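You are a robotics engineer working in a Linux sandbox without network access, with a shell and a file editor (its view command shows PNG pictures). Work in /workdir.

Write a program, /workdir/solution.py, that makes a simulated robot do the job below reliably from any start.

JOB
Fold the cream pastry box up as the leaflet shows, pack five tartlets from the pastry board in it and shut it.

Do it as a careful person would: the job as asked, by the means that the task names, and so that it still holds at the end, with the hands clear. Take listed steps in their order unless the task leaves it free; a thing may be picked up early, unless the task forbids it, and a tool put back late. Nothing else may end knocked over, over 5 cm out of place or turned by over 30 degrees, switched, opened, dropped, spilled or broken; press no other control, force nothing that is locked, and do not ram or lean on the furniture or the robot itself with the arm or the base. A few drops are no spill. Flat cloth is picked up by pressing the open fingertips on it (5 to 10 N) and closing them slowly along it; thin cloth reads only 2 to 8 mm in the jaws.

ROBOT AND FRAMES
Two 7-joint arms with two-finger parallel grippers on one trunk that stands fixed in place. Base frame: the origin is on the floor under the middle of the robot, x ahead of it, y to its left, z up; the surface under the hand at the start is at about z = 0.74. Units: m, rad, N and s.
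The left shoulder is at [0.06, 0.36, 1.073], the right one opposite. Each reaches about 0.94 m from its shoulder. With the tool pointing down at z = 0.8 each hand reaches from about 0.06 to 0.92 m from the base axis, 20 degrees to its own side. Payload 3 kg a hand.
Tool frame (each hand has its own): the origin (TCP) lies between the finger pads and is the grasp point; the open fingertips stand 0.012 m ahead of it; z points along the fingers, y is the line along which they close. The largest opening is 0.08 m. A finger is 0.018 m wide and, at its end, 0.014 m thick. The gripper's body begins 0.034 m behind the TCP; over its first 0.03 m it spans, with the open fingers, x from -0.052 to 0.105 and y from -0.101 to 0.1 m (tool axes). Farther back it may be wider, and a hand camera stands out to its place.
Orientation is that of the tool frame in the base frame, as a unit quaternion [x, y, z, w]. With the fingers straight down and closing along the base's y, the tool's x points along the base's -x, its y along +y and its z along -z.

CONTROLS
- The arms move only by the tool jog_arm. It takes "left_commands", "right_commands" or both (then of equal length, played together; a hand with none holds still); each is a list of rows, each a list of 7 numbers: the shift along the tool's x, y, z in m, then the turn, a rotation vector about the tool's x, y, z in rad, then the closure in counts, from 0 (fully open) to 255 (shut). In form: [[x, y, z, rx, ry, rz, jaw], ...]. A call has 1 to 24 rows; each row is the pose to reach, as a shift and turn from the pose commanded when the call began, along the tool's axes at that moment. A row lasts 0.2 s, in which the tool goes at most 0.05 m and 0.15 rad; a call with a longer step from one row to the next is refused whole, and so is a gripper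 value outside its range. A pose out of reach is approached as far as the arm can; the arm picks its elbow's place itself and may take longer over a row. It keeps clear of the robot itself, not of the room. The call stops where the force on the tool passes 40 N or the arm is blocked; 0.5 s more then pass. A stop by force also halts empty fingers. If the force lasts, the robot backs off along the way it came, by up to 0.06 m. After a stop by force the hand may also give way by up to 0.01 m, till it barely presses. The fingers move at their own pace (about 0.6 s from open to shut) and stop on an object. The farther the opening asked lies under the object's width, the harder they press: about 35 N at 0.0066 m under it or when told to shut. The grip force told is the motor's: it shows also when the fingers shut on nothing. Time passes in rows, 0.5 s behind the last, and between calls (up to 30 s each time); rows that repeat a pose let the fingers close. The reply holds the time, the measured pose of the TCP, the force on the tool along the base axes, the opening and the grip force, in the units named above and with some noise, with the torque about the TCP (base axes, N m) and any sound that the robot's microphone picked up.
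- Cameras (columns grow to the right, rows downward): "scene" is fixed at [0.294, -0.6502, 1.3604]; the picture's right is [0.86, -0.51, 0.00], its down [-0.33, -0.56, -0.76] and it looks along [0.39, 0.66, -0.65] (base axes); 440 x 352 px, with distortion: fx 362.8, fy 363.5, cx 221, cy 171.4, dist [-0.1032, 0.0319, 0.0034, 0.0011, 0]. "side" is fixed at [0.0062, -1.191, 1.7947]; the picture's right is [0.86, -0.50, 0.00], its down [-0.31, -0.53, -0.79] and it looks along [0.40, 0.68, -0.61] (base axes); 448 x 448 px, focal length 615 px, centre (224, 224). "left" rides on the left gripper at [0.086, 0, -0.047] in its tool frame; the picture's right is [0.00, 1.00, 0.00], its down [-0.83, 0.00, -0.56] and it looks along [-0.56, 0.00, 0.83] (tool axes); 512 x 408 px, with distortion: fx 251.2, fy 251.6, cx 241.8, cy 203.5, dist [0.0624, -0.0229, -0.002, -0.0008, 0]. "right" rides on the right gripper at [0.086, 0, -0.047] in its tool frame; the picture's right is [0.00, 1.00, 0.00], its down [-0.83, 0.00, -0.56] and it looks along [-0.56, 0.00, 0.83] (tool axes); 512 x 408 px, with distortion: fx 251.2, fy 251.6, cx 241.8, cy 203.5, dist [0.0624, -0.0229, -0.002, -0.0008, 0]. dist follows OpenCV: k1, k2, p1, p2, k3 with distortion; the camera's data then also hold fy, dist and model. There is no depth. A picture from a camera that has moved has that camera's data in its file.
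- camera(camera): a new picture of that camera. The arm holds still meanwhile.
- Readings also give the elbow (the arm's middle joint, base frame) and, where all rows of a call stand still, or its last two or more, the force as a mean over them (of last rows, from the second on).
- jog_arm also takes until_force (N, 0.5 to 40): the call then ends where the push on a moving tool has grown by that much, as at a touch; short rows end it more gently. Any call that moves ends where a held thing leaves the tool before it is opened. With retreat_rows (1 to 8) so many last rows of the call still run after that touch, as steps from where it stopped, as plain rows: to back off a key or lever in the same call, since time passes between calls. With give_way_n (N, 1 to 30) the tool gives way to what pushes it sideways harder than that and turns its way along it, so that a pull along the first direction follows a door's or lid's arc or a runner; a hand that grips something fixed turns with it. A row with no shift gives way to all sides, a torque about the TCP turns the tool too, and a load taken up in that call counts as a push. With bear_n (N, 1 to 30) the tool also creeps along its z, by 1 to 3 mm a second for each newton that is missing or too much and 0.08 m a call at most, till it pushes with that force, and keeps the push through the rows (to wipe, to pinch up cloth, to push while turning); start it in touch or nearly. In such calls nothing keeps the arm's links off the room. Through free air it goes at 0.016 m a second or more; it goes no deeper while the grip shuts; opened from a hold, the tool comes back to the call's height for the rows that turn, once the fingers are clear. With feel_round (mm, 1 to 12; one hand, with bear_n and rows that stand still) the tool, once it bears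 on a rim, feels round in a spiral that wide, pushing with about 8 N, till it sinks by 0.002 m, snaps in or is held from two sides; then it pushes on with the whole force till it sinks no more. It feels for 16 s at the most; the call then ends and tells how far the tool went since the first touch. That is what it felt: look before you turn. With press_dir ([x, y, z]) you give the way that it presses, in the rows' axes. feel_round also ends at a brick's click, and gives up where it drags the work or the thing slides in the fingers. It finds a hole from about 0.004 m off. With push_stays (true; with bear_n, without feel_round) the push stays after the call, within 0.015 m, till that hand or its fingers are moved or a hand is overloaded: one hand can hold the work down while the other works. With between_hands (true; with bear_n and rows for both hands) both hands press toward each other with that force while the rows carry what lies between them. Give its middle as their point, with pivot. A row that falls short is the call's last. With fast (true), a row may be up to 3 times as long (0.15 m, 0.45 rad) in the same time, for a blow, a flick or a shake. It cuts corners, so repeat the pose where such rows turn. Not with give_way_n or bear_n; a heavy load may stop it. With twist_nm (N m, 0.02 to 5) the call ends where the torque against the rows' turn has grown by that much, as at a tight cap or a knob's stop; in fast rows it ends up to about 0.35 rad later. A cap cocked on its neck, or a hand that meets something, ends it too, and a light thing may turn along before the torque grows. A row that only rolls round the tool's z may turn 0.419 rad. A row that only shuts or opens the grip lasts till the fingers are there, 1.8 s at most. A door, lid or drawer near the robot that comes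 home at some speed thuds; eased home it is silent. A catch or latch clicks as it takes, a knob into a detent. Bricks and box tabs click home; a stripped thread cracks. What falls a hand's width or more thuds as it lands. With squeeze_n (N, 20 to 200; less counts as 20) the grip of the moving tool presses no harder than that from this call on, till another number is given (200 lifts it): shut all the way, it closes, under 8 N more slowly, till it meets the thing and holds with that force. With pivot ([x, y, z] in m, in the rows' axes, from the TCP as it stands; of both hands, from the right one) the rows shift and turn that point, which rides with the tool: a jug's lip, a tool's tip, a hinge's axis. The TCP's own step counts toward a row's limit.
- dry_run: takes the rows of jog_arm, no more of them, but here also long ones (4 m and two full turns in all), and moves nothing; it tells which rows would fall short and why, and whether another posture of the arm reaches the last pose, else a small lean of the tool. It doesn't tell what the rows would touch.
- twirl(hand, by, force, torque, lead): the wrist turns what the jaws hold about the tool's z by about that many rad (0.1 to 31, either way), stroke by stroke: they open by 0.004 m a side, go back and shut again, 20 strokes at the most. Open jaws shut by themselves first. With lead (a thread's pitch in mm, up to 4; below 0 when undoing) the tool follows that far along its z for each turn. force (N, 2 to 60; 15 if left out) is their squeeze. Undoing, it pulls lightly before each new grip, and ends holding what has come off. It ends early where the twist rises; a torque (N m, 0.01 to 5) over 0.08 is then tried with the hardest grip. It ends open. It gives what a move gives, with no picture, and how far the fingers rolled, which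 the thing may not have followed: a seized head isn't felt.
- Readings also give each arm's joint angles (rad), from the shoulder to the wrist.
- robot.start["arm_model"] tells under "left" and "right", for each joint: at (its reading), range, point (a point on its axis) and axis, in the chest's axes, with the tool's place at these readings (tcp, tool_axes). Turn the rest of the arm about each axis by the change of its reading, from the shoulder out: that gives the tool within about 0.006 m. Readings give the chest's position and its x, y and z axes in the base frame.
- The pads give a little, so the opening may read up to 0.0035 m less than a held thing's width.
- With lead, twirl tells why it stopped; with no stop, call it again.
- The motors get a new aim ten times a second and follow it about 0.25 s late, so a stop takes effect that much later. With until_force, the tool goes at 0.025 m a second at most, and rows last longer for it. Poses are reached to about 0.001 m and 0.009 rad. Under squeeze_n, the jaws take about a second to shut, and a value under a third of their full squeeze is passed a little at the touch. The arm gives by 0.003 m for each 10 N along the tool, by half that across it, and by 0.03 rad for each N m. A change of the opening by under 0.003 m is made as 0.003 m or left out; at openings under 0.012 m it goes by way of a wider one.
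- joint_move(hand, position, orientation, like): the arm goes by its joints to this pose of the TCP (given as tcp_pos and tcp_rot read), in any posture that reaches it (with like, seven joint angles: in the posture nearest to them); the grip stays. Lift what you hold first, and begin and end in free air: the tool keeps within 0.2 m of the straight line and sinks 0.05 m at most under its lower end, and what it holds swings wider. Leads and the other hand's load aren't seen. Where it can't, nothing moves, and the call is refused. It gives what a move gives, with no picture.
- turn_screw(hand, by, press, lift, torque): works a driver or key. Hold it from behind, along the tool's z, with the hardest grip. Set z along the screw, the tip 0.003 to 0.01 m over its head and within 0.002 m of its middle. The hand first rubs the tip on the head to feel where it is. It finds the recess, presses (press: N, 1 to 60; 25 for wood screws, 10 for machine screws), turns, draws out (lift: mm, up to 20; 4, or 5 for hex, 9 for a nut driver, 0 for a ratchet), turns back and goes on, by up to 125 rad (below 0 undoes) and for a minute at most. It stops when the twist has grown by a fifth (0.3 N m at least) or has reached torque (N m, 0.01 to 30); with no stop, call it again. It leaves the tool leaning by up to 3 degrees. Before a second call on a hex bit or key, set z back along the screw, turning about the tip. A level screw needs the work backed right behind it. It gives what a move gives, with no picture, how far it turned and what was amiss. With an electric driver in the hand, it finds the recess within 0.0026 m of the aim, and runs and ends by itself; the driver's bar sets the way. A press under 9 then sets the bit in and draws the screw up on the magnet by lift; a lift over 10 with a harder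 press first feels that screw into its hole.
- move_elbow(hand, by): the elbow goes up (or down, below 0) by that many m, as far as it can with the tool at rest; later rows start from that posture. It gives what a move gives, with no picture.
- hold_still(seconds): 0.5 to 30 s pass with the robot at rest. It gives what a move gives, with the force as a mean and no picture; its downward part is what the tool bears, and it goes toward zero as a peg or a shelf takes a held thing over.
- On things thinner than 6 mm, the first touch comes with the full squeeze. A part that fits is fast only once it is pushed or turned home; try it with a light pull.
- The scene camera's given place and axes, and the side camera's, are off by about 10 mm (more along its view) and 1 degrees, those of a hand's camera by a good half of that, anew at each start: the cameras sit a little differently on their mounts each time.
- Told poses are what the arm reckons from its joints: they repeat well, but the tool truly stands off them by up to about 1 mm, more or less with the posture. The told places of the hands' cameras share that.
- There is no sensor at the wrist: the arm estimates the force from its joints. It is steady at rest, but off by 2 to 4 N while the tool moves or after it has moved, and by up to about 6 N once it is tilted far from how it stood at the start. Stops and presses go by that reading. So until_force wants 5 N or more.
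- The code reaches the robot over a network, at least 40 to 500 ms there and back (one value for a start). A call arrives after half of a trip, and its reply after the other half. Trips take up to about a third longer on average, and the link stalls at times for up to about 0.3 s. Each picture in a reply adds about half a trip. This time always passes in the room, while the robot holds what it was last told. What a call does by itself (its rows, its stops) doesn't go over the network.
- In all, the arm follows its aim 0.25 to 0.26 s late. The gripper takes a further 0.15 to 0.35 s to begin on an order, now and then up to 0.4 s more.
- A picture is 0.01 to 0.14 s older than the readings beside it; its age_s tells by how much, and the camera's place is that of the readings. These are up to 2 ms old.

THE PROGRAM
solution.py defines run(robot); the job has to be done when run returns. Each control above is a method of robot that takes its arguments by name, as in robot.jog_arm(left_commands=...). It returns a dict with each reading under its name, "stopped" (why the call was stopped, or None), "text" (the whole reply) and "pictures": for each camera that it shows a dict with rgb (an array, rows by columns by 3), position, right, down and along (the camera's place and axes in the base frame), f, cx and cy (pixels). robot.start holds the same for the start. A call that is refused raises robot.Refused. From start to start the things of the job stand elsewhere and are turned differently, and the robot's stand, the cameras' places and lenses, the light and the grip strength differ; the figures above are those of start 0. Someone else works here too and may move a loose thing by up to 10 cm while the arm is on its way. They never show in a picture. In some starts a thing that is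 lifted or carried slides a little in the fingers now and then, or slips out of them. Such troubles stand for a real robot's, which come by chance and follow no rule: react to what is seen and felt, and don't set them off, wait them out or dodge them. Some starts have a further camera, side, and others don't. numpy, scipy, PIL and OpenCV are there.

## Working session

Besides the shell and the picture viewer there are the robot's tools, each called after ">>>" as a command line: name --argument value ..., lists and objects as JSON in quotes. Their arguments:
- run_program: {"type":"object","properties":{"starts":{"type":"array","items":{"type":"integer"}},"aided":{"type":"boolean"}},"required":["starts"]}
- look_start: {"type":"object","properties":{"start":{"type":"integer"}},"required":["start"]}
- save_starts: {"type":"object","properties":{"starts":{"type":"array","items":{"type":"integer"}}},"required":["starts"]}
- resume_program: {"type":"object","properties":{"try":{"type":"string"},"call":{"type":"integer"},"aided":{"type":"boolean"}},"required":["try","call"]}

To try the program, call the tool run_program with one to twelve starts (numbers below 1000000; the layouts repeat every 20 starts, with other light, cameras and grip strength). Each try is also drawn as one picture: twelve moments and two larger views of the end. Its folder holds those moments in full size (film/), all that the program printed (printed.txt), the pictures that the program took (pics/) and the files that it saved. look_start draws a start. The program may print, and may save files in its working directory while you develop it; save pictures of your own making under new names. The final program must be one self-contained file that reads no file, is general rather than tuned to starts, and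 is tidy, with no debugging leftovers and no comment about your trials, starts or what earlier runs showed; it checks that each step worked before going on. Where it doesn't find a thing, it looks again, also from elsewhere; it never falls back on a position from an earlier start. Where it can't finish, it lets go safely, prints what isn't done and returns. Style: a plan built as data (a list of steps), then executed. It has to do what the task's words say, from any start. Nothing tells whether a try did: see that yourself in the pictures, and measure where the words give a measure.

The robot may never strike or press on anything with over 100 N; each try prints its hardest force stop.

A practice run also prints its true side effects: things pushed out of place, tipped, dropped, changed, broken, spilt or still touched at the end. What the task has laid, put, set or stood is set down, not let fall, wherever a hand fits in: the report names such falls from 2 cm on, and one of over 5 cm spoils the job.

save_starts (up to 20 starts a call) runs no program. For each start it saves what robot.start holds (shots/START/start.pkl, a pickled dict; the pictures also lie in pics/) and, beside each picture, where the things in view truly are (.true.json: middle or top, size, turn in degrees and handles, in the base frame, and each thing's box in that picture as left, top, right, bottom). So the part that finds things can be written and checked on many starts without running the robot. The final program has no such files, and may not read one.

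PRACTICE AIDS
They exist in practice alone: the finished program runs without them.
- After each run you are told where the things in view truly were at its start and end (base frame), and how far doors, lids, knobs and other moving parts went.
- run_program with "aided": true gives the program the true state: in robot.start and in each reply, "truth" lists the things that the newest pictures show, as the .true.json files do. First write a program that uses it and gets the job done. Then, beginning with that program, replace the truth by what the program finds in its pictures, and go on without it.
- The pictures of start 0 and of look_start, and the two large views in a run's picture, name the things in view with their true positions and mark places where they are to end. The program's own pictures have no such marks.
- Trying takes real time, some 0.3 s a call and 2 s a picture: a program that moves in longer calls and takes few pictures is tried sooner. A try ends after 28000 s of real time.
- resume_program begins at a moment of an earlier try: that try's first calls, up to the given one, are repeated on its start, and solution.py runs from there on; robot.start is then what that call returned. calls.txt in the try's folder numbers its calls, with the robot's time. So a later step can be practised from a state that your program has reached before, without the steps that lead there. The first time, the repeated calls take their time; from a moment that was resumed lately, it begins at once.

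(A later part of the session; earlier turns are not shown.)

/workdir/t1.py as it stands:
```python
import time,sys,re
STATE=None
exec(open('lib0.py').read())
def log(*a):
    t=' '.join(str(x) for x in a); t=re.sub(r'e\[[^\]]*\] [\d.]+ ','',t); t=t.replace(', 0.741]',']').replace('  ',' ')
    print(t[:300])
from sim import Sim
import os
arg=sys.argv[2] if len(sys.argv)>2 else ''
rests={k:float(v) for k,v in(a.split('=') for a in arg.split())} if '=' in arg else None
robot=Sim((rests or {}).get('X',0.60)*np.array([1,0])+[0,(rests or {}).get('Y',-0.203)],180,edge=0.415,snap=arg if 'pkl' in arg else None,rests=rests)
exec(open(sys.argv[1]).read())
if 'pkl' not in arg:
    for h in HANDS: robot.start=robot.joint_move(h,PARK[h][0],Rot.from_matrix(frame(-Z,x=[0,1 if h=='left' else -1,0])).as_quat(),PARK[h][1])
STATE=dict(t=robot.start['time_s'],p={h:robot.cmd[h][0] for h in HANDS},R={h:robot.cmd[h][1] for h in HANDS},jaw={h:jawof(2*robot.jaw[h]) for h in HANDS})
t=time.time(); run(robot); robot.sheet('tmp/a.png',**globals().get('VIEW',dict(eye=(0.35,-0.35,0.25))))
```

```bash
cd /workdir && cat e6.py && cat mk.py && cat show.sh && cat g.sh && wc -l *.py && ls
```

```text
exec(open('ops.py').read())
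def run(robot):
    s=Job(robot); A=s.A
    s.tuck_flap(); A.cam('side'); A.cam('scene')
"""mk.py script [try call]: assemble solution.py from lib0 + script (+ the commanded pose at a resumed call)"""
import sys,json,glob
st=None
if len(sys.argv)>2:
    d='runs/'+sys.argv[2]; t=[float(l.split()[1]) for l in open(d+'/calls.txt') if l.split()[0]==sys.argv[3]][0]
    for f in glob.glob(d+'/**/state.txt',recursive=True):
        for l in open(f):
            j=json.loads(l)
            if j['t']<=t+0.11: st=j
    if st: print('state at',st['t'],'for',t); st['t']=t
open('solution.py','w').write(f'STATE={st!r}\n'+open('lib0.py').read()+open(sys.argv[1]).read().replace("exec(open('ops.py').read())",open('ops.py').read()))
#!/bin/bash
d=${D:-$(ls -dt runs/*/ | head -1)}; echo $d; cat $(find $d -name log.txt) | sed 's/, 0.74[0-2]\]/]/; s/  */ /g; s/ g80.0//; s/ t0//; s/box //' | grep -vE "${V:-XXX}" | grep -E "${G:-.}" | sed -E "s/ (${H:-XXX})=[-0-9]*//g" | sed "s/e\[[^]]*\] [0-9.]* //g; s/\b\(${H:-XXX}\)=[-0-9]* *//g" | cut -c1-${W:-260}
#!/bin/bash
python3 t1.py "$@" | sed 's/[LR][BF]E=[0-9]* //g; s/[LR]S=[0-9]* //g; s/\(FW\|WT\|IW\)=[0-9]* //g; s/L.pad.|\(front\|inner\) wall [0-9]*,* *//g; s/, 0.74[12]\]/]/; s/ g80.0//; s/finger/f/g' | grep -vE "${V:-XXX}" | cut -c1-${W:-230}
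   20 cfg.py
    6 clr.py
    5 e.py
    5 e2.py
    3 e3.py
    5 e4.py
    4 e5.py
    4 e6.py
   25 e7.py
   15 e8.py
   83 kin.py
  108 lib0.py
   11 mk.py
  291 ops.py
  174 sim.py
  404 solution.py
   16 t1.py
   25 tk.py
   22 tools.py
   20 x.py
 1246 total
cfg.py
clr.py
e.py
e2.py
e3.py
e4.py
e5.py
e6.py
e7.py
e8.py
f.sh
g.sh
kin.py
lib0.py
mk.py
ops.py
pics
runs
shots
show.sh
sim.py
solution.py
start0
state.txt
t1.py
tk.py
tmp
tools.py
x.py
```

```bash
cd /workdir && sed -n 1,95p ops.py
```

```text
X=np.array([1.,0,0]); Y=np.array([0,1.,0])
cosd=lambda a:np.cos(np.radians(a)); sind=lambda a:np.sin(np.radians(a))
TIP,HALF=12.0,8.5
PARK={'right':((0.62,-0.42,0.92),[-1.25,0.65,1.22,2.11,-0.78,0.94,-1.16]),'left':((0.60,0.06,0.92),[-0.19,0.52,0.75,1.93,-0.46,0.87,-0.77])}
class Job:
    def __init__(s,robot):
        s.A=Arms(robot); s.look()
    def look(s):
        s.o,s.B=boxpose(s.A)
    def pose(s,pt,across,side,gap,lean=0,tilt=0,pad=0):
        """pt (box mm): the low point of the tips' middle, or of the pad on the +across (pad=1) / -across (pad=-1) side"""
        T=Rot.from_rotvec(np.cross(across,Z)*np.radians(tilt)).as_matrix()
        z=T@(-Z*cosd(lean)-side*sind(lean)); x=T@(side*cosd(lean)-Z*sind(lean))
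        p=np.array(pt,float)-T@across*pad*gap/2-z*TIP+Z*HALF*abs(sind(lean))
        return s.o+s.B@p/1000,s.B@frame(z,x=x),jawof(gap/1000)
    def az(s,h,R):
        a=np.degrees(np.arctan2(R[1,0],R[0,0])); lo=70 if h=='right' else -70
        return (a-lo)%360+lo
    def route(s,h,goal,safe=0.86):
        A=s.A; p0,R0=A.p[h],A.R[h]; p,R,j=goal
        a=np.array([*p0[:2],max(p0[2],safe)]); b=np.array([*p[:2],max(p[2],safe)])
        way=[(a,R0,A.jaw[h])] if a[2]>p0[2]+1e-4 else []
        a0,a1=s.az(h,R0),s.az(h,R)
        if abs(a1-a0)>120: m=(a0+a1)/2; way.append(((a+b)/2,frame(-Z,x=[cosd(m),sind(m),0]),j))
        return A.line(h,way+[(b,R,j),(p,R,j)],0.045)
    def move(s,tag='',**goals):
        return s.A.play({h:s.route(h,g) for h,g in goals.items()},tag)
    def park(s,h):
        return (np.array(PARK[h][0]),frame(-Z,x=[0,1 if h=='left' else -1,0]),0)
    def home(s,h):
        A=s.A; p,R,_=s.park(h)
        A.last=A.r.joint_move(hand=h,position=p.tolist(),orientation=Rot.from_matrix(R).as_quat().tolist(),like=PARK[h][1]); A.note(A.last); A.sync(h); A.keep()
        log('home',h,A.last[h+'_joint angles'],A.last[h+'_tcp_pos'])
    def hold(s,h,xy,across,side,gap,lean,press=10):
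        A=s.A
        s.move('to hold',**{h:s.pose((*xy,9),across,side,gap,lean)})
        A.via(h,[s.pose((*xy,3-press),across,side,gap,lean)],step=0.003,tag='hold')
    def brace(s,h,u,d=7):
        s.A.go(h,s.A.p[h]+s.B@u*d/1000,step=0.004,tag='brace'); s.look()
    def lift(s,h,dz=0.012):
        s.A.go(h,s.A.p[h]+Z*(dz+0.01),step=0.008,tag='lift')
    def angle(s,name,default=None):
        A=s.A
        if name in A.fresh: return A.parts[name]['now']
        log('no truth for',name); return default
    def err(s,h): return s.B.T@(np.array(s.A.last[h+'_tcp_pos'])-s.A.p[h])*1000
    def dwell(s,t): s.A.still(t)
    def seat(s,h,at,u,r,z,give):
        """pad against the edge at r until the arm gives by `give`; returns the depth"""
        A=s.A; e=s.err(h); z-=e[2]; d=give+1
        A.via(h,[at(r+5,max(z,0)+3),at(r+4,z),at(r-d,z-1)],step=0.003,tag='in')
        for k in range(3):
            miss=give-(s.err(h)-e)@u
            if abs(miss)<0.7: break
            d+=miss*1.4; A.via(h,[at(r-d,z-1)],step=0.003,tag='in+')
        return d,e
    def crack(s,h,name,hinge,u,side,L,give=4.3,top=25,lean=0):
        A=s.A; hinge=np.array([*hinge,0.])
        at=lambda r,z:s.pose(hinge+u*r+Z*z,u,side,80,lean,-2.5,pad=1)
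        s.move('to edge',**{h:at(L+8,8)})
        for z in (-1.2,-2,0.8,-1.2,-2):
            s.look(); d,e=s.seat(h,at,u,L,z,give)
            cuts=np.linspace(0,top,1+round(L*top/900)+0)
            for a,b in zip(cuts,cuts[1:]):
                A.via(h,[at(L*cosd(t)-d-min(1,t/10),L*sind(t)-e[2]) for t in np.linspace(a,b,7)[1:]],tag=f'arc{b:.0f}')
                held=(s.err(h)-e)@u
                if held<1.2: break
                d+=np.clip(give-held,-1.5,1.5)
            if held>1.2: s.dwell(2)
            A.via(h,[at(L+6,L*sind(top)-8),at(L+8,8)],step=0.01,tag='release')
            if held>1.2: return True
        raise SystemExit
    def raise_panel(s,h,name,hinge,u,side,L,lean=20,give=4,top=50,gap=80,over=False):
        A=s.A; hinge=np.array([*hinge,0.]); s.look(); rest=0 if over else s.angle(name,8)
        at=lambda r,z:s.pose(hinge+u*r+Z*z,u,side,gap,lean,-12 if over else -2.5,pad=1)
        (s.move('to edge',**{h:at(L+8,8)}) if over else A.via(h,[at(L+8,8)],tag='regrip')); z=-6 if over else max(2.5,L*sind(rest)-7)
        d,e=s.seat(h,at,u,L*cosd(rest),z,give)
        A.via(h,[at(L*cosd(t)-d*np.clip((60-t)/35,0.25,1),z+L*(sind(t)-sind(rest))-e[2]) for t in np.linspace(rest,top,int(L/8)+3)[1:]],tag=f'arc{top}')
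        s.look()
    def push_panel(s,h,hinge,u,side,L,start,end,lean=20):
        A=s.A; hinge=np.array([*hinge,0.]); r=L-9; s.look()
        at=lambda r,z:s.pose(hinge+u*r+Z*z,u,side,80,lean,-2.5,pad=1)
        s.move('to push',**{h:at(L+4,L*sind(start)+4)})
        A.via(h,[at(L+3,L*sind(start)-11)]+[at(L*cosd(t)+1.5-max(0,60-t)/10,L*sind(t)-9) if t<=90 else at(r*cosd(t)+1.5*sind(t),1.5+r*sind(t)-1.5*cosd(t)) for t in np.linspace(start,end,int((end-start)/6))],step=0.008,tag=f'push{end}')
        s.dwell(6)
        A.via(h,[at(r*cosd(end)+8,r*sind(end)+10),at(4,L+2),at(22,L+14)],step=0.012,tag='off')
    def sides(s):
        A=s.A; s.look(); s.hold('left',(0,-40),X,-Y,80,22,12)
        for sx in (1,-1):
            n='right side' if sx>0 else 'left side'
            s.brace('left',X*sx,6 if sx>0 else 9)
            if sx<0: s.crack('right',n,(96.5*sx,22),X*sx,Y,48,lean=3)
            s.raise_panel('right',n,(96.5*sx,22),X*sx,Y,48,10,top=72,over=sx>0); s.dwell(3)
            A.via(h:='right',[(A.p[h]+s.B@X*sx*0.03,),(A.p[h]+s.B@X*sx*0.03+Z*0.03,)],step=0.012,tag='release')
        s.move(right=s.pose((0,60,120),X,Y,80,20)); s.lift('left'); s.look(); s.hold('left',(0,-108),X,-Y,80,20,10)
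```

```bash
cd /workdir && cat sim.py && cat t1.py && cat e4.py e5.py && cat kin.py
```

```text
"""My own rough model of the card blank and two floating hands, with the robot's API."""
import numpy as np, mujoco, pickle, cv2
from scipy.spatial.transform import Rotation as Rot
import kin
T=1.5
def sx(poly,s): return [(s*x,y) for x,y in poly]
PAN={}  # name: parent, pivot, axis, polygons, crease length
def R_(x0,x1,y0,y1): return [(x0,y0),(x1,y0),(x1,y1),(x0,y1)]
PAN['box']=(None,(0,0),None,[R_(-96.5,96.5,-65.3,74),R_(-96.5,96.5,-74,-69.7),R_(-96.5,-72,-69.7,-65.3),R_(72,96.5,-69.7,-65.3),R_(-35,35,-69.7,-65.3)],0)
for s,n in((1,'right'),(-1,'left')):
    PAN[n+' side']=('box',(s*96.5,0),(0,-s,0),[sx(R_(96.5,144.5,-71,71),s)],142)
    PAN[n+' front ear']=(n+' side',(s*121,-71),(-1,0,0),[sx([(99.5,-71),(99.5,-130),(133,-130),(143,-112),(143,-71)],s)],44)
    PAN[n+' back ear']=(n+' side',(s*121,71),(1,0,0),[sx([(99.5,71),(99.5,125.5),(133,125.5),(143,107),(143,71)],s)],44)
PAN['front wall']=('box',(0,-74),(-1,0,0),[R_(-98,98,-122,-74)],193)
PAN['wall top']=('front wall',(0,-122),(-1,0,0),[R_(-94,94,-129,-122)],188)
PAN['inner wall']=('wall top',(0,-129),(-1,0,0),[[(-94,-129),(94,-129),(89,-175),(-89,-175)],R_(37,70,-177.3,-175),R_(-70,-37,-177.3,-175)],188)
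PAN['back wall']=('box',(0,74),(1,0,0),[R_(-96.5,96.5,74,122)],193)
PAN['lid']=('back wall',(0,122),(1,0,0),[R_(-92,92,122,260)],184)
PAN['lid flap']=('lid',(0,260),(1,0,0),[[(-86,260),(86,260),(75,300),(-75,300)]],172)
for s,n in((1,'right'),(-1,'left')):
    PAN[n+' lid wing']=('lid',(s*92,191),(0,-s,0),[sx([(92,128),(105,134),(117,146),(132,173),(132,238),(92,252)],s)],125)
def f(v): return ' '.join(f'{a:.6f}' for a in np.ravel(v))
def build(mu_pad=1.0,edge=0.40):
    assets=[]
    def body(n):
        par,piv,ax,polys,L=PAN[n]; piv=np.array(piv,float)
        pp=np.array(PAN[par][1]) if par else 0
        s=f'<body name="{n}" pos="{f([*((piv-pp)/1000),0])}">'+(f'<joint name="{n}" axis="{f(ax)}" damping="{L*4e-5}" armature="2e-5" frictionloss="{L*7e-5}"/>' if par else '<freejoint name="box"/>')
        for i,p in enumerate(polys):
            p=np.array(p,float)-piv; com='class="card"'
            if len(p)==4 and len(set(p[:,0]))==2 and len(set(p[:,1]))==2:
                s+=f'<geom name="{n}.{i}" {com} type="box" pos="{f([*p.mean(0)/1000,0])}" size="{f([*np.ptp(p,axis=0)/2000,T/1000])}"/>'
            else:
                assets.append(f'<mesh name="{n}{i}" vertex="{f([[x/1000,y/1000,z/1000] for x,y in p for z in(-T,T)])}"/>'); s+=f'<geom name="{n}.{i}" {com} type="mesh" mesh="{n}{i}"/>'
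        return s+''.join(body(c) for c in PAN if PAN[c][0]==n)+'</body>'
    blank=body('box')
    v=[]
    for s in(1,-1):
        for y in(1,14): v+=[(s*6.7,y,12.1),(s*8.1,y,11.7),(s*8.7,y,10.3)]
        v+=[(s*10.5,26,-25),(s*10.5,26,-36),(s*10.5,11,-25),(s*10.5,11,-36),(s*8.7,8,-7)]
    assets.append(f'<mesh name="fin" vertex="{f(np.array(v)/1000)}"/>')
    v=[(sx_*x,sy*y,z) for sx_ in(1,-1) for sy in(1,-1) for x,y,z in((17,93,-34),(24,101,-42),(28,101,-70),(28,96,-110),(20,88,-122))]
    assets.append(f'<mesh name="hand" vertex="{f(np.array(v)/1000)}"/>')
    hands='';act=''
    for h in('left','right'):
        fin=''
        for k,q in(('a','1 0 0 0'),('b','0 0 0 1')):
            fin+=f'''<body name="{h}_{k}" quat="{q}" gravcomp="1"><inertial pos="0 0 0" mass="0.05" diaginertia="1e-5 1e-5 1e-5"/><joint name="{h}_{k}" type="slide" axis="0 1 0" range="0 0.04" armature="0.2" damping="60"/>
            <geom name="{h} finger{k}" class="rob" type="mesh" mesh="fin" friction="{mu_pad}" rgba=".8 .8 .8 1"/><geom name="{h} pad{k}" class="pad" type="box" size=".0085 .004 .0085" pos="0 .0055 .0034"/>'''
            for i,(x,z,hz) in enumerate(((.0055,.009,.003),(-.0055,.009,.003),(.0055,-.0021,.0035),(-.0055,-.0021,.0035))):
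                fin+=f'<geom name="{h} pad{k}{i}" class="pad" type="box" size=".003 .002 {hz}" pos="{x} .002 {z}"/>'
            fin+='</body>'
        hands+=f'''<body name="{h}_ref" mocap="true"><site name="{h}_ref"/></body><body name="{h}" gravcomp="1"><joint name="{h}" type="free"/><inertial pos="0 0 0" mass="2" diaginertia=".02 .02 .02"/><site name="{h}"/>
        <geom name="{h} body" class="rob" type="mesh" mesh="hand"/><geom name="{h} block" class="rob" type="box" pos="-.039 0 -.058" size=".013 .017 .017" rgba=".15 .15 .15 1"/>
        <geom name="{h} cam" class="rob" type="box" pos=".089 0 -.064" size=".013 .014 .013" euler="0 -34 0" rgba=".15 .15 .15 1"/><geom name="{h} stalk" class="rob" type="capsule" fromto=".08 0 -.07 .028 0 -.09" size=".006" rgba=".15 .15 .15 1"/>
        <geom name="{h} wrist" class="rob" type="cylinder" pos="0 0 -.18" size=".045 .07"/>{fin}</body>'''
        for i in range(6):
            g=np.eye(6)[i]; act+=f'<position site="{h}" refsite="{h}_ref" gear="{f(g)}" kp="{2500 if i<3 else 33}" kv="{130 if i<3 else 1.5}"/>'
    for h in('left','right'): act+=f'<position name="{h}_j" joint="{h}_a" kp="10000" forcerange="-70 70"/>'
    eq=''.join(f'<joint joint1="{h}_a" joint2="{h}_b" solref="0.003 1" solimp="0.99 0.999 0.001"/>' for h in('left','right'))
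    ex=''.join(f'<exclude body1="{h}_a" body2="{h}_b"/>' for h in('left','right'))
    return f'''<mujoco><option timestep="0.001" integrator="implicitfast" cone="elliptic" impratio="10"/>
    <default><geom solref="0.005 1" solimp="0.97 0.999 0.0005"/><default class="card"><geom density="170" friction="0.5" rgba=".85 .75 .55 1"/></default><default class="rob"><geom friction="0.3" rgba=".9 .9 .95 1" mass="0"/></default><default class="pad"><geom friction="{mu_pad}" rgba=".2 .2 .2 1" mass="0"/></default></default>
    <asset>{''.join(assets)}</asset><worldbody><geom name="table" type="box" pos="{edge+.4} 0 .72" size=".4 .9 .02" friction="0.05" rgba=".45 .35 .25 1"/>{blank}{hands}</worldbody><equality>{eq}</equality><contact>{ex}</contact><actuator>{act}</actuator></mujoco>'''
class Refused(Exception): pass
class Sim:
    Refused=Refused
    def __init__(s,xy=(0.60,-0.17),yaw=180,mu=1.0,tau=1.2,hard=0.0,keep=0.65,edge=0.4,snap=None,rests=None,fast=False):
        s.m=mujoco.MjModel.from_xml_string(build(mu,edge)); s.d=mujoco.MjData(s.m); m,d=s.m,s.d
        s.names=[n for n in PAN if n!='box']; s.jid=np.array([m.joint(n).id for n in s.names]); s.qa=m.jnt_qposadr[s.jid]
        s.ty=np.array([PAN[n][4]*tau/1000*{'lid flap':0.35}.get(n,1) for n in s.names]); s.keepf=keep; s.y0=np.radians(12)
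        s.hi=np.full(len(s.names),s.y0); s.lo=-s.hi; s.rest=s.hi*0
        d.joint('box').qpos[:]=[*xy,0.7415,*Rot.from_euler('z',yaw,degrees=True).as_quat(scalar_first=True)]
        s.fast=fast; s.hard=hard
        sh=lambda n:''.join(w[0] for w in n.split()).upper() if ' ' in n else n
        for i,n in enumerate(s.names):
            v=(rests or {}); s.rest[i]=d.qpos[s.qa[i]]=np.radians(v.get(sh(n),v.get(sh(n)[1:],0)))
        s.hi=np.maximum(s.hi,s.rest/keep+s.y0)
        s.cmd={};s.q={};s.jaw={};s.jawnow={}
        for h,y in(('left',0.3),('right',-0.25)):
            s.cmd[h]=(np.array([0.55,y,1.02]),np.diag([-1.,1,-1])); s.jaw[h]=s.jawnow[h]=0.04
            d.joint(h).qpos[:]=[*s.cmd[h][0],0,0,1,0]; d.joint(h+'_a').qpos=d.joint(h+'_b').qpos=0.04
            s.q[h]=kin.ik(h,*s.cmd[h])[0]
        s.film=[];s.touch={};s.warn=[]
        import os; m.body('box').mass[0]+=float(os.environ.get('LOAD',0))
        if snap:
            z=pickle.load(open(snap,'rb')); d.qpos[:]=z.pop('qpos'); d.time=z.pop('time'); s.__dict__.update(z)
        for h in s.cmd: s.aim(h,*s.cmd[h])
        s.steps(50); s.start=s.reply()
    def save(s,fn): pickle.dump(dict(qpos=s.d.qpos.copy(),time=s.d.time,hi=s.hi,lo=s.lo,rest=s.rest,cmd=s.cmd,q=s.q,jaw=s.jaw,jawnow=s.jawnow),open(fn,'wb'))
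    def aim(s,h,p,R):
        i=s.m.body(h+'_ref').mocapid[0]; s.d.mocap_pos[i]=p; s.d.mocap_quat[i]=Rot.from_matrix(R).as_quat(scalar_first=True)
    def relax(s,dt):
        th=s.d.qpos[s.qa]; r=s.rest; y=s.y0
        goal=np.sign(th)*s.keepf*np.maximum(0,abs(th)-y); g=r.copy()
        up=th>r+y; dn=th<r-y
        g=np.where(up,np.maximum(r,np.where(th>0,goal,th-y)),np.where(dn,np.minimum(r,np.where(th<0,goal,th+y)),r))
        s.rest=r+(g-r)*(1-np.exp(-dt/2.0)); s.hi=np.maximum(s.hi,th); s.lo=np.minimum(s.lo,th)
        s.m.jnt_stiffness[s.jid]=s.ty/np.maximum(y,np.maximum(s.hi-s.rest,np.where(s.rest>0,0,s.rest-s.lo)))*(1+s.hard*np.maximum(0,abs(th)-y)); s.m.qpos_spring[s.qa]=s.rest
    def steps(s,n,speed=1):
        m,d=s.m,s.d
        for _ in range(n//5):
            s.relax(0.005*speed)
            for k,h in enumerate(('left','right')):
                s.jawnow[h]+=np.clip(s.jaw[h]-s.jawnow[h],-0.00033,0.00033); d.ctrl[12+k]=s.jawnow[h]
            mujoco.mj_step(m,d,5)
    def contacts(s):
        m,d=s.m,s.d; F=np.zeros(6); acc={}
        for i in range(d.ncon):
            a,b=(m.geom(g).name.split('.')[0].rstrip('0123') for g in d.contact.geom[i])
            isr=lambda n:n.split()[-1] in('fingera','fingerb','pada','padb','body','block','cam','stalk','wrist')
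            if isr(a) or isr(b):
                mujoco.mj_contactForce(m,d,i,F); k=f'{a}|{b}' if isr(a) else f'{b}|{a}'; acc[k]=acc.get(k,0)+F[0]
        for k,v in acc.items():
            if v>0.2: s.touch[k]=max(s.touch.get(k,0),v)
    def force(s,h):
        return (s.d.site(h).xpos-s.d.site(h+'_ref').xpos)*2500
    def jog_arm(s,left_commands=None,right_commands=None,**kw):
        rows={h:r for h,r in(('left',left_commands),('right',right_commands)) if r}
        base=dict(s.cmd); n=len(next(iter(rows.values()))); stopped=None; assert n<=24
        for i in range(n):
            seg={}
            for h,r in rows.items():
                r=np.array(r[i]); p0,R0=s.cmd[h]; p=base[h][0]+base[h][1]@r[:3]; R=base[h][1]@Rot.from_rotvec(r[3:6]).as_matrix()
                rv=Rot.from_matrix(R0.T@R).as_rotvec()
                if np.linalg.norm(p-p0)>0.0501 or np.linalg.norm(rv)>0.1501: raise Refused(f'row {i}')
                seg[h]=(p0,p,R0,rv); s.cmd[h]=(p,R); s.jaw[h]=0.04*(1-r[6]/255) if r[6]<254.5 else -0.0055
                if s.fast: continue
                s.q[h],e=kin.ik(h,p,R,s.q[h],it=40)
                if e>0.002: s.warn.append(f'{h} REACH {e*1000:.0f} q={np.round(s.q[h],2)}')
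                z,nm=kin.lowest(h,s.q[h])
                if z<0.76 and nm[:2] not in('ha','bl','ca'): s.warn.append(f'{h} LOW {nm} {z:.3f}')
            c=(1,) if s.fast else kin.clearance(s.q['left'],s.q['right'])
            if c[0]<0.008: s.warn.append(f'CLEAR {c[0]*1000:.0f} {c[1]} {c[2]}')
            for k in range(1,11):
                for h,(p0,p,R0,rv) in seg.items(): s.aim(h,p0+(p-p0)*k/10,R0@Rot.from_rotvec(rv*k/10).as_matrix())
                s.steps(20)
                if k%5==0: s.contacts()
            s.film.append(s.d.qpos.copy())
            for h in s.cmd:
                if np.linalg.norm(s.force(h))>40: s.warn.append(f'{h} FORCE {np.linalg.norm(s.force(h)):.0f} row {i}')
        s.steps(500); s.contacts(); s.film.append(s.d.qpos.copy())
        return s.reply()
    def joint_move(s,hand,position,orientation,like):
        h=hand; s.cmd[h]=(np.array(position),Rot.from_quat(orientation).as_matrix()); s.q[h]=kin.ik(h,*s.cmd[h],like)[0]
        s.d.joint(h).qpos[:]=[*position,orientation[3],*orientation[:3]]; s.aim(h,*s.cmd[h]); s.steps(50); return s.reply()
    def hold_still(s,seconds): s.steps(600,seconds/0.6); return s.reply()
    def reply(s):
        d=s.d; r=dict(time_s=round(d.time,1),stopped=None,pictures={})
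        for h in s.cmd:
            r[h+'_tcp_pos']=np.round(d.site(h).xpos,4).tolist(); r[h+'_tcp_rot']=Rot.from_matrix(d.site(h).xmat.reshape(3,3)).as_quat().tolist()
            r[h+'_ft_force']=r[h+'_mean force']=np.round(s.force(h),1).tolist(); r[h+'_finger_gap']=2*d.joint(h+'_a').qpos[0]; r[h+'_joint angles']=s.q[h].tolist(); r[h+'_gripper_force']=round(abs(d.actuator(h+'_j').force[0])/2,1)
        B=d.body('box').xmat.reshape(3,3)
        r['truth']=[dict(name='cream pastry box',centre=np.round(d.body('box').xpos,3).tolist(),yaw=round(float(np.degrees(np.arctan2(B[1,0],B[0,0]))),1),tilt=round(float(np.degrees(np.arccos(min(1,B[2,2]))))))]
        r['truth']+=[dict(name='cream pastry box '+n,pivot=d.body(n).xpos.tolist(),centre=d.body(n).xipos.tolist(),now=float(np.degrees(d.qpos[a]))) for n,a in zip(s.names,s.qa)]
        w=s.warn; w=w if len(w)<3 else [w[0],f'..{len(w)}..',min(w,key=lambda t:int(t.split()[1]) if t.startswith('CLEAR') else 99),w[-1]]
        r['text']='\n'.join(w+['{'+', '.join(f"{k.replace('left ','L.',1) if k.startswith('left') else k.replace('right ','R.',1)} {v:.0f}" for k,v in s.touch.items())+'}']); s.warn=[]; s.touch={}
        return r
    def render(s,qpos=None,eye=(0.3,-0.25,0.3),at=None,W=320,H=240,fov=38):
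        m=s.m; d=mujoco.MjData(m); d.qpos[:]=s.d.qpos if qpos is None else qpos; mujoco.mj_forward(m,d)
        b=d.body('box'); yaw=np.arctan2(b.xmat[3],b.xmat[0]); B=Rot.from_euler('z',yaw).as_matrix()
        at=b.xpos+B@np.array((0,0,0.04) if at is None else at); e=at+B@np.array(eye)
        z=(at-e)/np.linalg.norm(at-e); x=np.cross(z,[0,1e-3,1]); x/=np.linalg.norm(x); y=np.cross(z,x); fo=H/2/np.tan(np.radians(fov/2))
        U,V=np.meshgrid(np.arange(W)-W/2,np.arange(H)-H/2); D=z+U[...,None]/fo*x+V[...,None]/fo*y; n=W*H
        gid=np.zeros(n,np.int32); dist=np.zeros(n); nor=np.zeros(3*n)
        mujoco.mj_multiRay(m,d,e,D.ravel(),None,1,-1,gid,dist,nor,n,5.0)
        N=nor.reshape(H,W,3); G=gid.reshape(H,W); sh=0.55+0.3*np.abs(N@z)+0.2*(N@np.array([0.3,0.5,0.8]))
        im=np.where(G[...,None]>=0,m.geom_rgba[G,:3]*sh[...,None],0.6)
        Bd=m.geom_bodyid[G]; im[1:][(Bd[1:]!=Bd[:-1])]*=0.5; im[:,1:][(Bd[:,1:]!=Bd[:,:-1])]*=0.5
        return (np.clip(im,0,1)*255).astype(np.uint8)
    def sheet(s,fn,n=12,cols=4,span=None,**kw):
        a,b=span or (0,len(s.film)); idx=np.linspace(a,b-1,n).astype(int)
        ims=[cv2.putText(s.render(s.film[i],**kw),str(i),(3,14),0,0.5,(255,255,255)) for i in idx]
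        cv2.imwrite(fn,np.vstack([np.hstack(ims[i:i+cols]) for i in range(0,n,cols)])[...,::-1])
import time,sys,re
STATE=None
exec(open('lib0.py').read())
def log(*a):
    t=' '.join(str(x) for x in a); t=re.sub(r'e\[[^\]]*\] [\d.]+ ','',t); t=t.replace(', 0.741]',']').replace('  ',' ')
    print(t[:300])
from sim import Sim
import os
arg=sys.argv[2] if len(sys.argv)>2 else ''
rests={k:float(v) for k,v in(a.split('=') for a in arg.split())} if '=' in arg else None
robot=Sim((rests or {}).get('X',0.60)*np.array([1,0])+[0,(rests or {}).get('Y',-0.203)],180,edge=0.415,snap=arg if 'pkl' in arg else None,rests=rests)
exec(open(sys.argv[1]).read())
if 'pkl' not in arg:
    for h in HANDS: robot.start=robot.joint_move(h,PARK[h][0],Rot.from_matrix(frame(-Z,x=[0,1 if h=='left' else -1,0])).as_quat(),PARK[h][1])
STATE=dict(t=robot.start['time_s'],p={h:robot.cmd[h][0] for h in HANDS},R={h:robot.cmd[h][1] for h in HANDS},jaw={h:jawof(2*robot.jaw[h]) for h in HANDS})
t=time.time(); run(robot); robot.sheet('tmp/a.png',**globals().get('VIEW',dict(eye=(0.35,-0.35,0.25))))
exec(open('ops.py').read())
VIEW=dict(eye=(-0.45,-0.1,0.2),at=(0,0.04,0.07))
def run(robot):
    s=Job(robot); A=s.A
    s.shut(); snap(robot,'shut')
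exec(open('ops.py').read())
def run(robot):
    s=Job(robot); A=s.A
    s.ears(); s.tray(); s.lid(); s.shut(); A.cam('side')
"""Offline arm model (panda DH, left arm mirrored) with capsule clearance."""
import numpy as np
from scipy.spatial.transform import Rotation as Rot
LO=np.array([-2.862,-1.728,-2.862,0.5,-2.862,-0.576,-3.648]);HI=np.array([2.862,1.728,2.862,3.037,2.862,3.124,2.077])
M=np.diag([1.,-1,1])
def _T(a,d,al,th):
    ca,sa,c,s=np.cos(al),np.sin(al),np.cos(th),np.sin(th)
    return np.array([[c,-s,0,a],[s*ca,c*ca,-sa,-d*sa],[s*sa,c*sa,ca,d*ca],[0,0,0,1]])
h=np.pi/2
DH=[(0,0,0),(0,0,-h),(0,.316,h),(.0825,0,h),(-.0825,.384,-h),(0,0,h),(.088,0,h)]
SG=np.array([1,1,1,-1,1,-1,1.]);OF=np.array([0,0,0,0,0,np.pi,np.pi/4])
def chain(q):
    T=np.eye(4);T[:3,3]=[.06,-.36,1.073];out=[]
    for (a,d,al),t in zip(DH,q*SG+OF):
        T=T@_T(a,d,al,t);out.append(T)
    out.append(T@_T(0,.207,0,-np.pi/4+np.pi))
    return out
def mir(hand,p,R):
    return (p,R) if hand=='right' else (M@p,M@R@M)
def fk(hand,q):
    T=chain(np.array(q))[-1];return mir(hand,T[:3,3],T[:3,:3])
HOME=np.array([0.25,0.1,0.1,2.08,0,0.96,0.37])
def ik(hand,p,R,q0=None,it=200,pull=0.02):
    p,R=mir(hand,np.array(p,float),R)
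    if q0 is None:
        q=HOME.copy(); az=np.arctan2(p[1]+.36,p[0]-.06); q[0]=az*0.75;q[2]=az*0.25
        cam=np.arctan2(R[1,0],R[0,0]); q[6]=(az-(cam-np.pi)+3.9)%(2*np.pi)-3.9
    else: q=np.array(q0,float)
    for i in range(it):
        C=chain(q);T=C[-1]
        e=np.r_[p-T[:3,3],0.3*Rot.from_matrix(R@T[:3,:3].T).as_rotvec()]
        if np.linalg.norm(e)<2e-5:break
        J=np.array([np.r_[np.cross(c[:3,2],T[:3,3]-c[:3,3]),0.3*c[:3,2]]*s for c,s in zip(C[:7],SG)]).T
        n=np.linalg.norm(e);e=e*min(1,0.05/n)
        q=np.clip(q+J.T@np.linalg.solve(J@J.T+2e-4*np.eye(6),e),LO,HI)
    return q,np.linalg.norm(e)
CAPS=[(2,(0,0,-.22),(0,0,-.07),.06),(3,(0,0,-.06),(0,0,.06),.06),(4,(0,0,-.31),(0,0,-.21),.06),(4,(0,.08,-.2),(0,.08,-.06),.03),(4,(0,.075,0),(0,.08,0),.05),
 (5,(0,0,-.07),(0,0,.01),.05),(5,(.088,0,0),(0,0,0),.048),(6,(0,0,-.04),(0,0,.065),.046),(7,(0,.06,-.125),(0,-.06,-.125),.03),
 (7,(0,.08,-.06),(0,-.08,-.06),.028),(7,(0,.08,-.085),(0,-.08,-.085),.028),(7,(-.035,0,-.058),(-.035,0,-.06),.024),(7,(.09,0,-.064),(.03,0,-.09),.018),(7,(0,0,-.03),(0,0,0),.016)]
NAMES=['upper','elbow','fore','bar','barend','l6','l6b','l7','btn','hand','hand2','block','cam','fing']
def caps(hand,q):
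    C=chain(np.array(q));A=[];B=[]
    for i,a,b,r in CAPS:
        T=C[i];A.append(T[:3,:3]@a+T[:3,3]);B.append(T[:3,:3]@b+T[:3,3])
    A,B=np.array(A),np.array(B)
    if hand=='left':A=A@M;B=B@M
    return A,B,np.array([c[3] for c in CAPS])
def clearance(ql,qr,skip_fing=True):
    t=np.linspace(0,1,9)[None,:,None]
    A,B,r=caps('left',ql);P=A[:,None]+(B-A)[:,None]*t
    A,B,r2=caps('right',qr);Q=A[:,None]+(B-A)[:,None]*t
    D=np.linalg.norm(P[:,None,:,None]-Q[None,:,None,:],axis=-1).min((2,3))-r[:,None]-r2[None]
    if skip_fing:D[-1,-1]=1
    i,j=np.unravel_index(D.argmin(),D.shape);return D[i,j],NAMES[i],NAMES[j]
def lowest(hand,q):
    A,B,r=caps(hand,q);z=(np.minimum(A[:,2],B[:,2])-r)[:-1];return z.min(),NAMES[z.argmin()]
if __name__=='__main__':
    print(fk('right',[0.265,0.101,0.098,2.086,-0.012,0.956,0.37]));print(fk('left',[-0.021,-0.161,-0.003,2.239,-0.002,1.065,-0.024]))
    print(fk('right',[0.304,1.162,0.159,0.391,0.063,2.084,0.421]))
def swivel(q):
    C=chain(np.array(q));S=C[0][:3,3];W=C[5][:3,3];E=C[3][:3,3];n=(W-S)/np.linalg.norm(W-S)
    up=np.array([0,0,1.])-n*n[2];up/=np.linalg.norm(up);e=E-S
    return np.degrees(np.arctan2(e@np.cross(n,up),e@up))
def ik_sw(hand,p,R,sw,q=None):
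    q=ik(hand,p,R,q)[0]
    for k in range(200):
        d=sw-swivel(q)
        if abs(d)<0.3: break
        C=chain(q);T=C[-1];J=np.array([np.r_[np.cross(c[:3,2],T[:3,3]-c[:3,3]),c[:3,2]]*s for c,s in zip(C[:7],SG)]).T
        n=np.linalg.svd(J)[2][-1];g=(swivel(q+1e-4*n)-swivel(q))/1e-4
        q=ik(hand,p,R,q+n*np.clip(d/g,-.05,.05))[0]
    return q
def margin(q): return float(np.minimum(q-LO,HI-q).min())
def postures(hand,p,R,n=40,seed=0):
    """distinct IK solutions sorted by swivel"""
    rng=np.random.default_rng(seed); out={}
    for k in range(n):
        q0=np.array([rng.uniform(-1.8,1.8),rng.uniform(0.2,1.4),rng.uniform(-1.8,1.8),2.2,rng.uniform(-1.5,1.5),1.0,rng.uniform(-3,1.5)])
        q,e=ik(hand,p,R,q0,it=120)
        if e<1e-3 and q[1]>0:
            key=(round(swivel(q)/15),abs(q[4])>2)
            if key not in out or margin(q)>margin(out[key]): out[key]=q
    return [out[k] for k in sorted(out)]
```

```bash
cd /workdir && H="[LR]S|[LR][BF]E|FW|IW|WT" W=220 ./show.sh; cat runs/051_start0/printed.txt | head; ls runs/051_start0 runs/051_start0/*; cat shots/0/pics/000_side.true.json | head -c 5000
```

```text
runs/051_start0/
[515.6] on flap l: F[-0.9 2.1 -2. ] | [0.59, -0.095] -179.0 BW=90 LLW=90 lid=63 LF=57 RLW=90
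[518.6] block r: F[-0.6 -0.4 0.4] | [0.591, -0.096] -179.0 BW=90 LLW=90 lid=62 LF=60 RLW=90
[519.6] flap63,70 l: F[-2.7 2.4 1. ] | [0.591, -0.095] -179.0 BW=90 LLW=90 lid=63 LF=68 RLW=90
[520.7] flap63,80 l: F[-2.9 3. 2.6] | [0.591, -0.095] -179.0 BW=89 LLW=90 lid=64 LF=75 RLW=90
[521.7] flap63,90 l: F[-0.8 2.3 1.8] | [0.591, -0.095] -179.0 BW=88 LLW=90 lid=65 LF=83 RLW=90
[522.7] flap64,97 l: F[-1.9 1.8 1.3] | [0.591, -0.094] -179.0 BW=87 LLW=90 lid=68 LF=87 RLW=90
[524.0] flap67,100 l: F[-0.3 5.6 3.3] | [0.591, -0.094] -179.0 BW=86 LLW=90 lid=71 LF=89 RLW=90
[525.0] flap70,100 l: F[-0.7 -0.3 1. ] | [0.591, -0.084] -179.0 BW=75 LLW=90 lid=43 LF=56 RLW=90
[526.2] flap73,100 l: F[-0.7 1.9 1. ] | [0.591, -0.084] -179.0 BW=74 LLW=90 lid=44 LF=53 RLW=90
[527.2] flap75,100 l: F[-0.8 0.8 0. ] | [0.591, -0.084] -179.0 BW=74 LLW=90 lid=44 LF=53 RLW=90
[528.3] flap77,98 l: F[-2.1 -1.2 5.8] | [0.591, -0.084] -179.0 BW=74 LLW=90 lid=44 LF=53 RLW=90
[529.1] free l: F[-1.2 -0.3 4. ] | [0.591, -0.084] -179.0 BW=74 LLW=90 lid=44 LF=53 RLW=90
[530.0] free l: F[-0.6 0.8 3.2] | [0.591, -0.079] -179.0 BW=71 LLW=90 lid=44 LF=53 RLW=90
[531.0] free l: F[-0.4 -0.9 0.2] | [0.591, -0.075] -179.0 BW=69 LLW=90 lid=44 LF=53 RLW=90
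[532.6] free l: F[-0.2 2.3 0. ] | [0.591, -0.075] -179.0 BW=69 LLW=90 lid=45 LF=53 RLW=90
[535.4] press100 l: F[-0.2 0.6 0.1] | [0.591, -0.073] -179.0 BW=67 LLW=90 lid=44 LF=52 RLW=90
[537.2] press75 l: F[0.3 0.2 0.5] | [0.591, -0.073] -179.0 BW=67 LLW=90 lid=45 LF=52 RLW=90
[538.5] press62 l: F[1.6 2.4 2.1] | [0.591, -0.073] -179.0 BW=67 LLW=90 lid=45 LF=52 RLW=90
[539.5] press54 l: F[-0.7 2.2 0.1] | [0.591, -0.073] -179.0 BW=67 LLW=90 lid=45 LF=52 RLW=90
[540.3] press51 l: F[0.4 0.2 0.5] | [0.591, -0.073] -179.0 BW=67 LLW=90 lid=45 LF=52 RLW=90
[541.2] press49 l: F[-1.2 0.2 -0.6] | [0.591, -0.073] -179.0 BW=67 LLW=90 lid=45 LF=52 RLW=90
[545.8] still L [-1.27, 0.2, -0.77] R [-0.23, 0.85, 2.41] [0.591, -0.073] -179.0 BW=67 LLW=90 lid=45 LF=52 RLW=90
[548.2] off l: F[-0.7 0. -1.1] r: F[-1.2 2.4 -0.2] g80.0 | [0.591, -0.073] -179.0 BW=51 LLW=90 lid=39 LF=52 RLW=90
[556.9] still L [-0.85, 0.07, -1.03] R [-1.5, 2.42, -0.19] [0.591, -0.073] -179.0 BW=51 LLW=90 lid=39 LF=52 RLW=90
runs/051_start0/calls.txt
runs/051_start0/film.png
runs/051_start0/log.txt
runs/051_start0/printed.txt
runs/051_start0/solution.py
runs/051_start0/state.txt

runs/051_start0:
calls.txt
film
film.png
log.txt
pics
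printed.txt
solution.py
state.txt

runs/051_start0/film:
00_412s.png
01_435s.png
02_435s.png
03_458s.png
04_483s.png
05_483s.png
06_510s.png
07_510s.png
08_537s.png
09_557s.png
10_557s.png
11_557s.png

runs/051_start0/pics:
297_side.json
297_side.png
298_scene.json
298_scene.png
{"time_s": 0.0, "things": [{"name": "cream pastry box", "centre": [0.665, -0.058, 0.741], "size": [0.193, 0.148, 0.003], "yaw": 169.0, "tilt": 0, "foot_top_z": [0.74, 0.743], "box": [177, 209, 262, 256]}, {"name": "tartlet", "centre": [0.637, 0.191, 0.761], "size": [0.05, 0.05, 0.018], "yaw": -83.0, "tilt": 0, "foot_top_z": [0.752, 0.77], "box": [160, 177, 177, 191]}, {"name": "cream pastry box inside", "top": [0.665, -0.059, 0.743], "size": [0.166, 0.111], "yaw": 169.0}, {"name": "tartlet", "centre": [0.717, 0.164, 0.761], "size": [0.05, 0.05, 0.018], "yaw": -58.0, "tilt": 0, "foot_top_z": [0.752, 0.77], "box": [188, 174, 205, 187]}, {"name": "tartlet", "centre": [0.557, 0.217, 0.761], "size": [0.05, 0.05, 0.018], "yaw": -108.0, "tilt": 0, "foot_top_z": [0.752, 0.77], "box": [131, 180, 148, 194]}, {"name": "tartlet", "centre": [0.702, 0.253, 0.761], "size": [0.05, 0.05, 0.018], "yaw": -8.0, "tilt": 0, "foot_top_z": [0.752, 0.77], "box": [170, 162, 186, 174]}, {"name": "tartlet", "centre": [0.622, 0.28, 0.761], "size": [0.05, 0.05, 0.018], "yaw": -33.0, "tilt": 0, "foot_top_z": [0.752, 0.77], "box": [143, 164, 159, 178]}, {"name": "cream pastry box back wall", "centre": [0.646, -0.154, 0.741], "moves": "turns", "axis": [-0.98, 0.19, 0.0], "pivot": [0.651, -0.131, 0.741], "now": -0.0, "shut_open": [90.0, 0.0], "box": [193, 240, 269, 268]}, {"name": "cream pastry box right back ear", "centre": [0.528, -0.131, 0.741], "handles": [[0.528, -0.152, 0.741]], "moves": "turns", "axis": [-0.98, 0.19, 0.0],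 "pivot": [0.532, -0.104, 0.741], "now": 0.0, "shut_open": [90.0, 0.0], "box": [175, 255, 198, 272]}, {"name": "cream pastry box right lid wing", "centre": [0.52, -0.228, 0.741], "handles": [[0.504, -0.236, 0.741]], "moves": "turns", "axis": [0.19, 0.98, 0.0], "pivot": [0.538, -0.228, 0.741], "now": 0.0, "shut_open": [90.0, 0.0], "box": [191, 269, 217, 303]}, {"name": "cream pastry box lid", "centre": [0.629, -0.246, 0.741], "moves": "turns", "axis": [-0.98, 0.19, 0.0], "pivot": [0.642, -0.178, 0.741], "now": 0.0, "shut_open": [90.0, 0.0], "box": [200, 252, 289, 305]}, {"name": "cream pastry box right side", "centre": [0.546, -0.035, 0.741], "moves": "turns", "axis": [0.19, 0.98, 0.0], "pivot": [0.57, -0.04, 0.741], "now": 0.0, "shut_open": [90.0, 0.0], "box": [160, 224, 192, 259]}, {"name": "cream pastry box lid flap", "centre": [0.612, -0.333, 0.741], "handles": [[0.61, -0.345, 0.741]], "moves": "turns", "axis": [-0.98, 0.19, 0.0], "pivot": [0.616, -0.313, 0.741], "now": 0.0, "shut_open": [90.0, 0.0], "box": [220, 287, 289, 315]}, {"name": "cream pastry box left back ear", "centre": [0.765, -0.176, 0.741], "handles": [[0.751, -0.195, 0.741]], "moves": "turns", "axis": [-0.98, 0.19, 0.0], "pivot": [0.771, -0.15, 0.741], "now": 0.0, "shut_open": [90.0, 0.0], "box": [263, 236, 282, 252]}, {"name": "cream pastry box left lid wing", "centre": [0.736, -0.269, 0.741], "handles": [[0.748, -0.283, 0.741]], "moves": "turns", "axis": [-0.19, -0.98, 0.0], "pivot": [0.719, -0.263, 0.741], "now": 0.0, "shut_open": [90.0, 0.0], "box": [268, 253, 300, 284]}, {"name": "cream pastry box left side", "centre": [0.783, -0.081, 0.741], "moves": "turns", "axis": [-0.19, -0.98, 0.0], "pivot": [0.76, -0.076, 0.741], "now": 0.0, "shut_open": [90.0, 0.0], "box": [242, 206, 278, 240]}]}
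```

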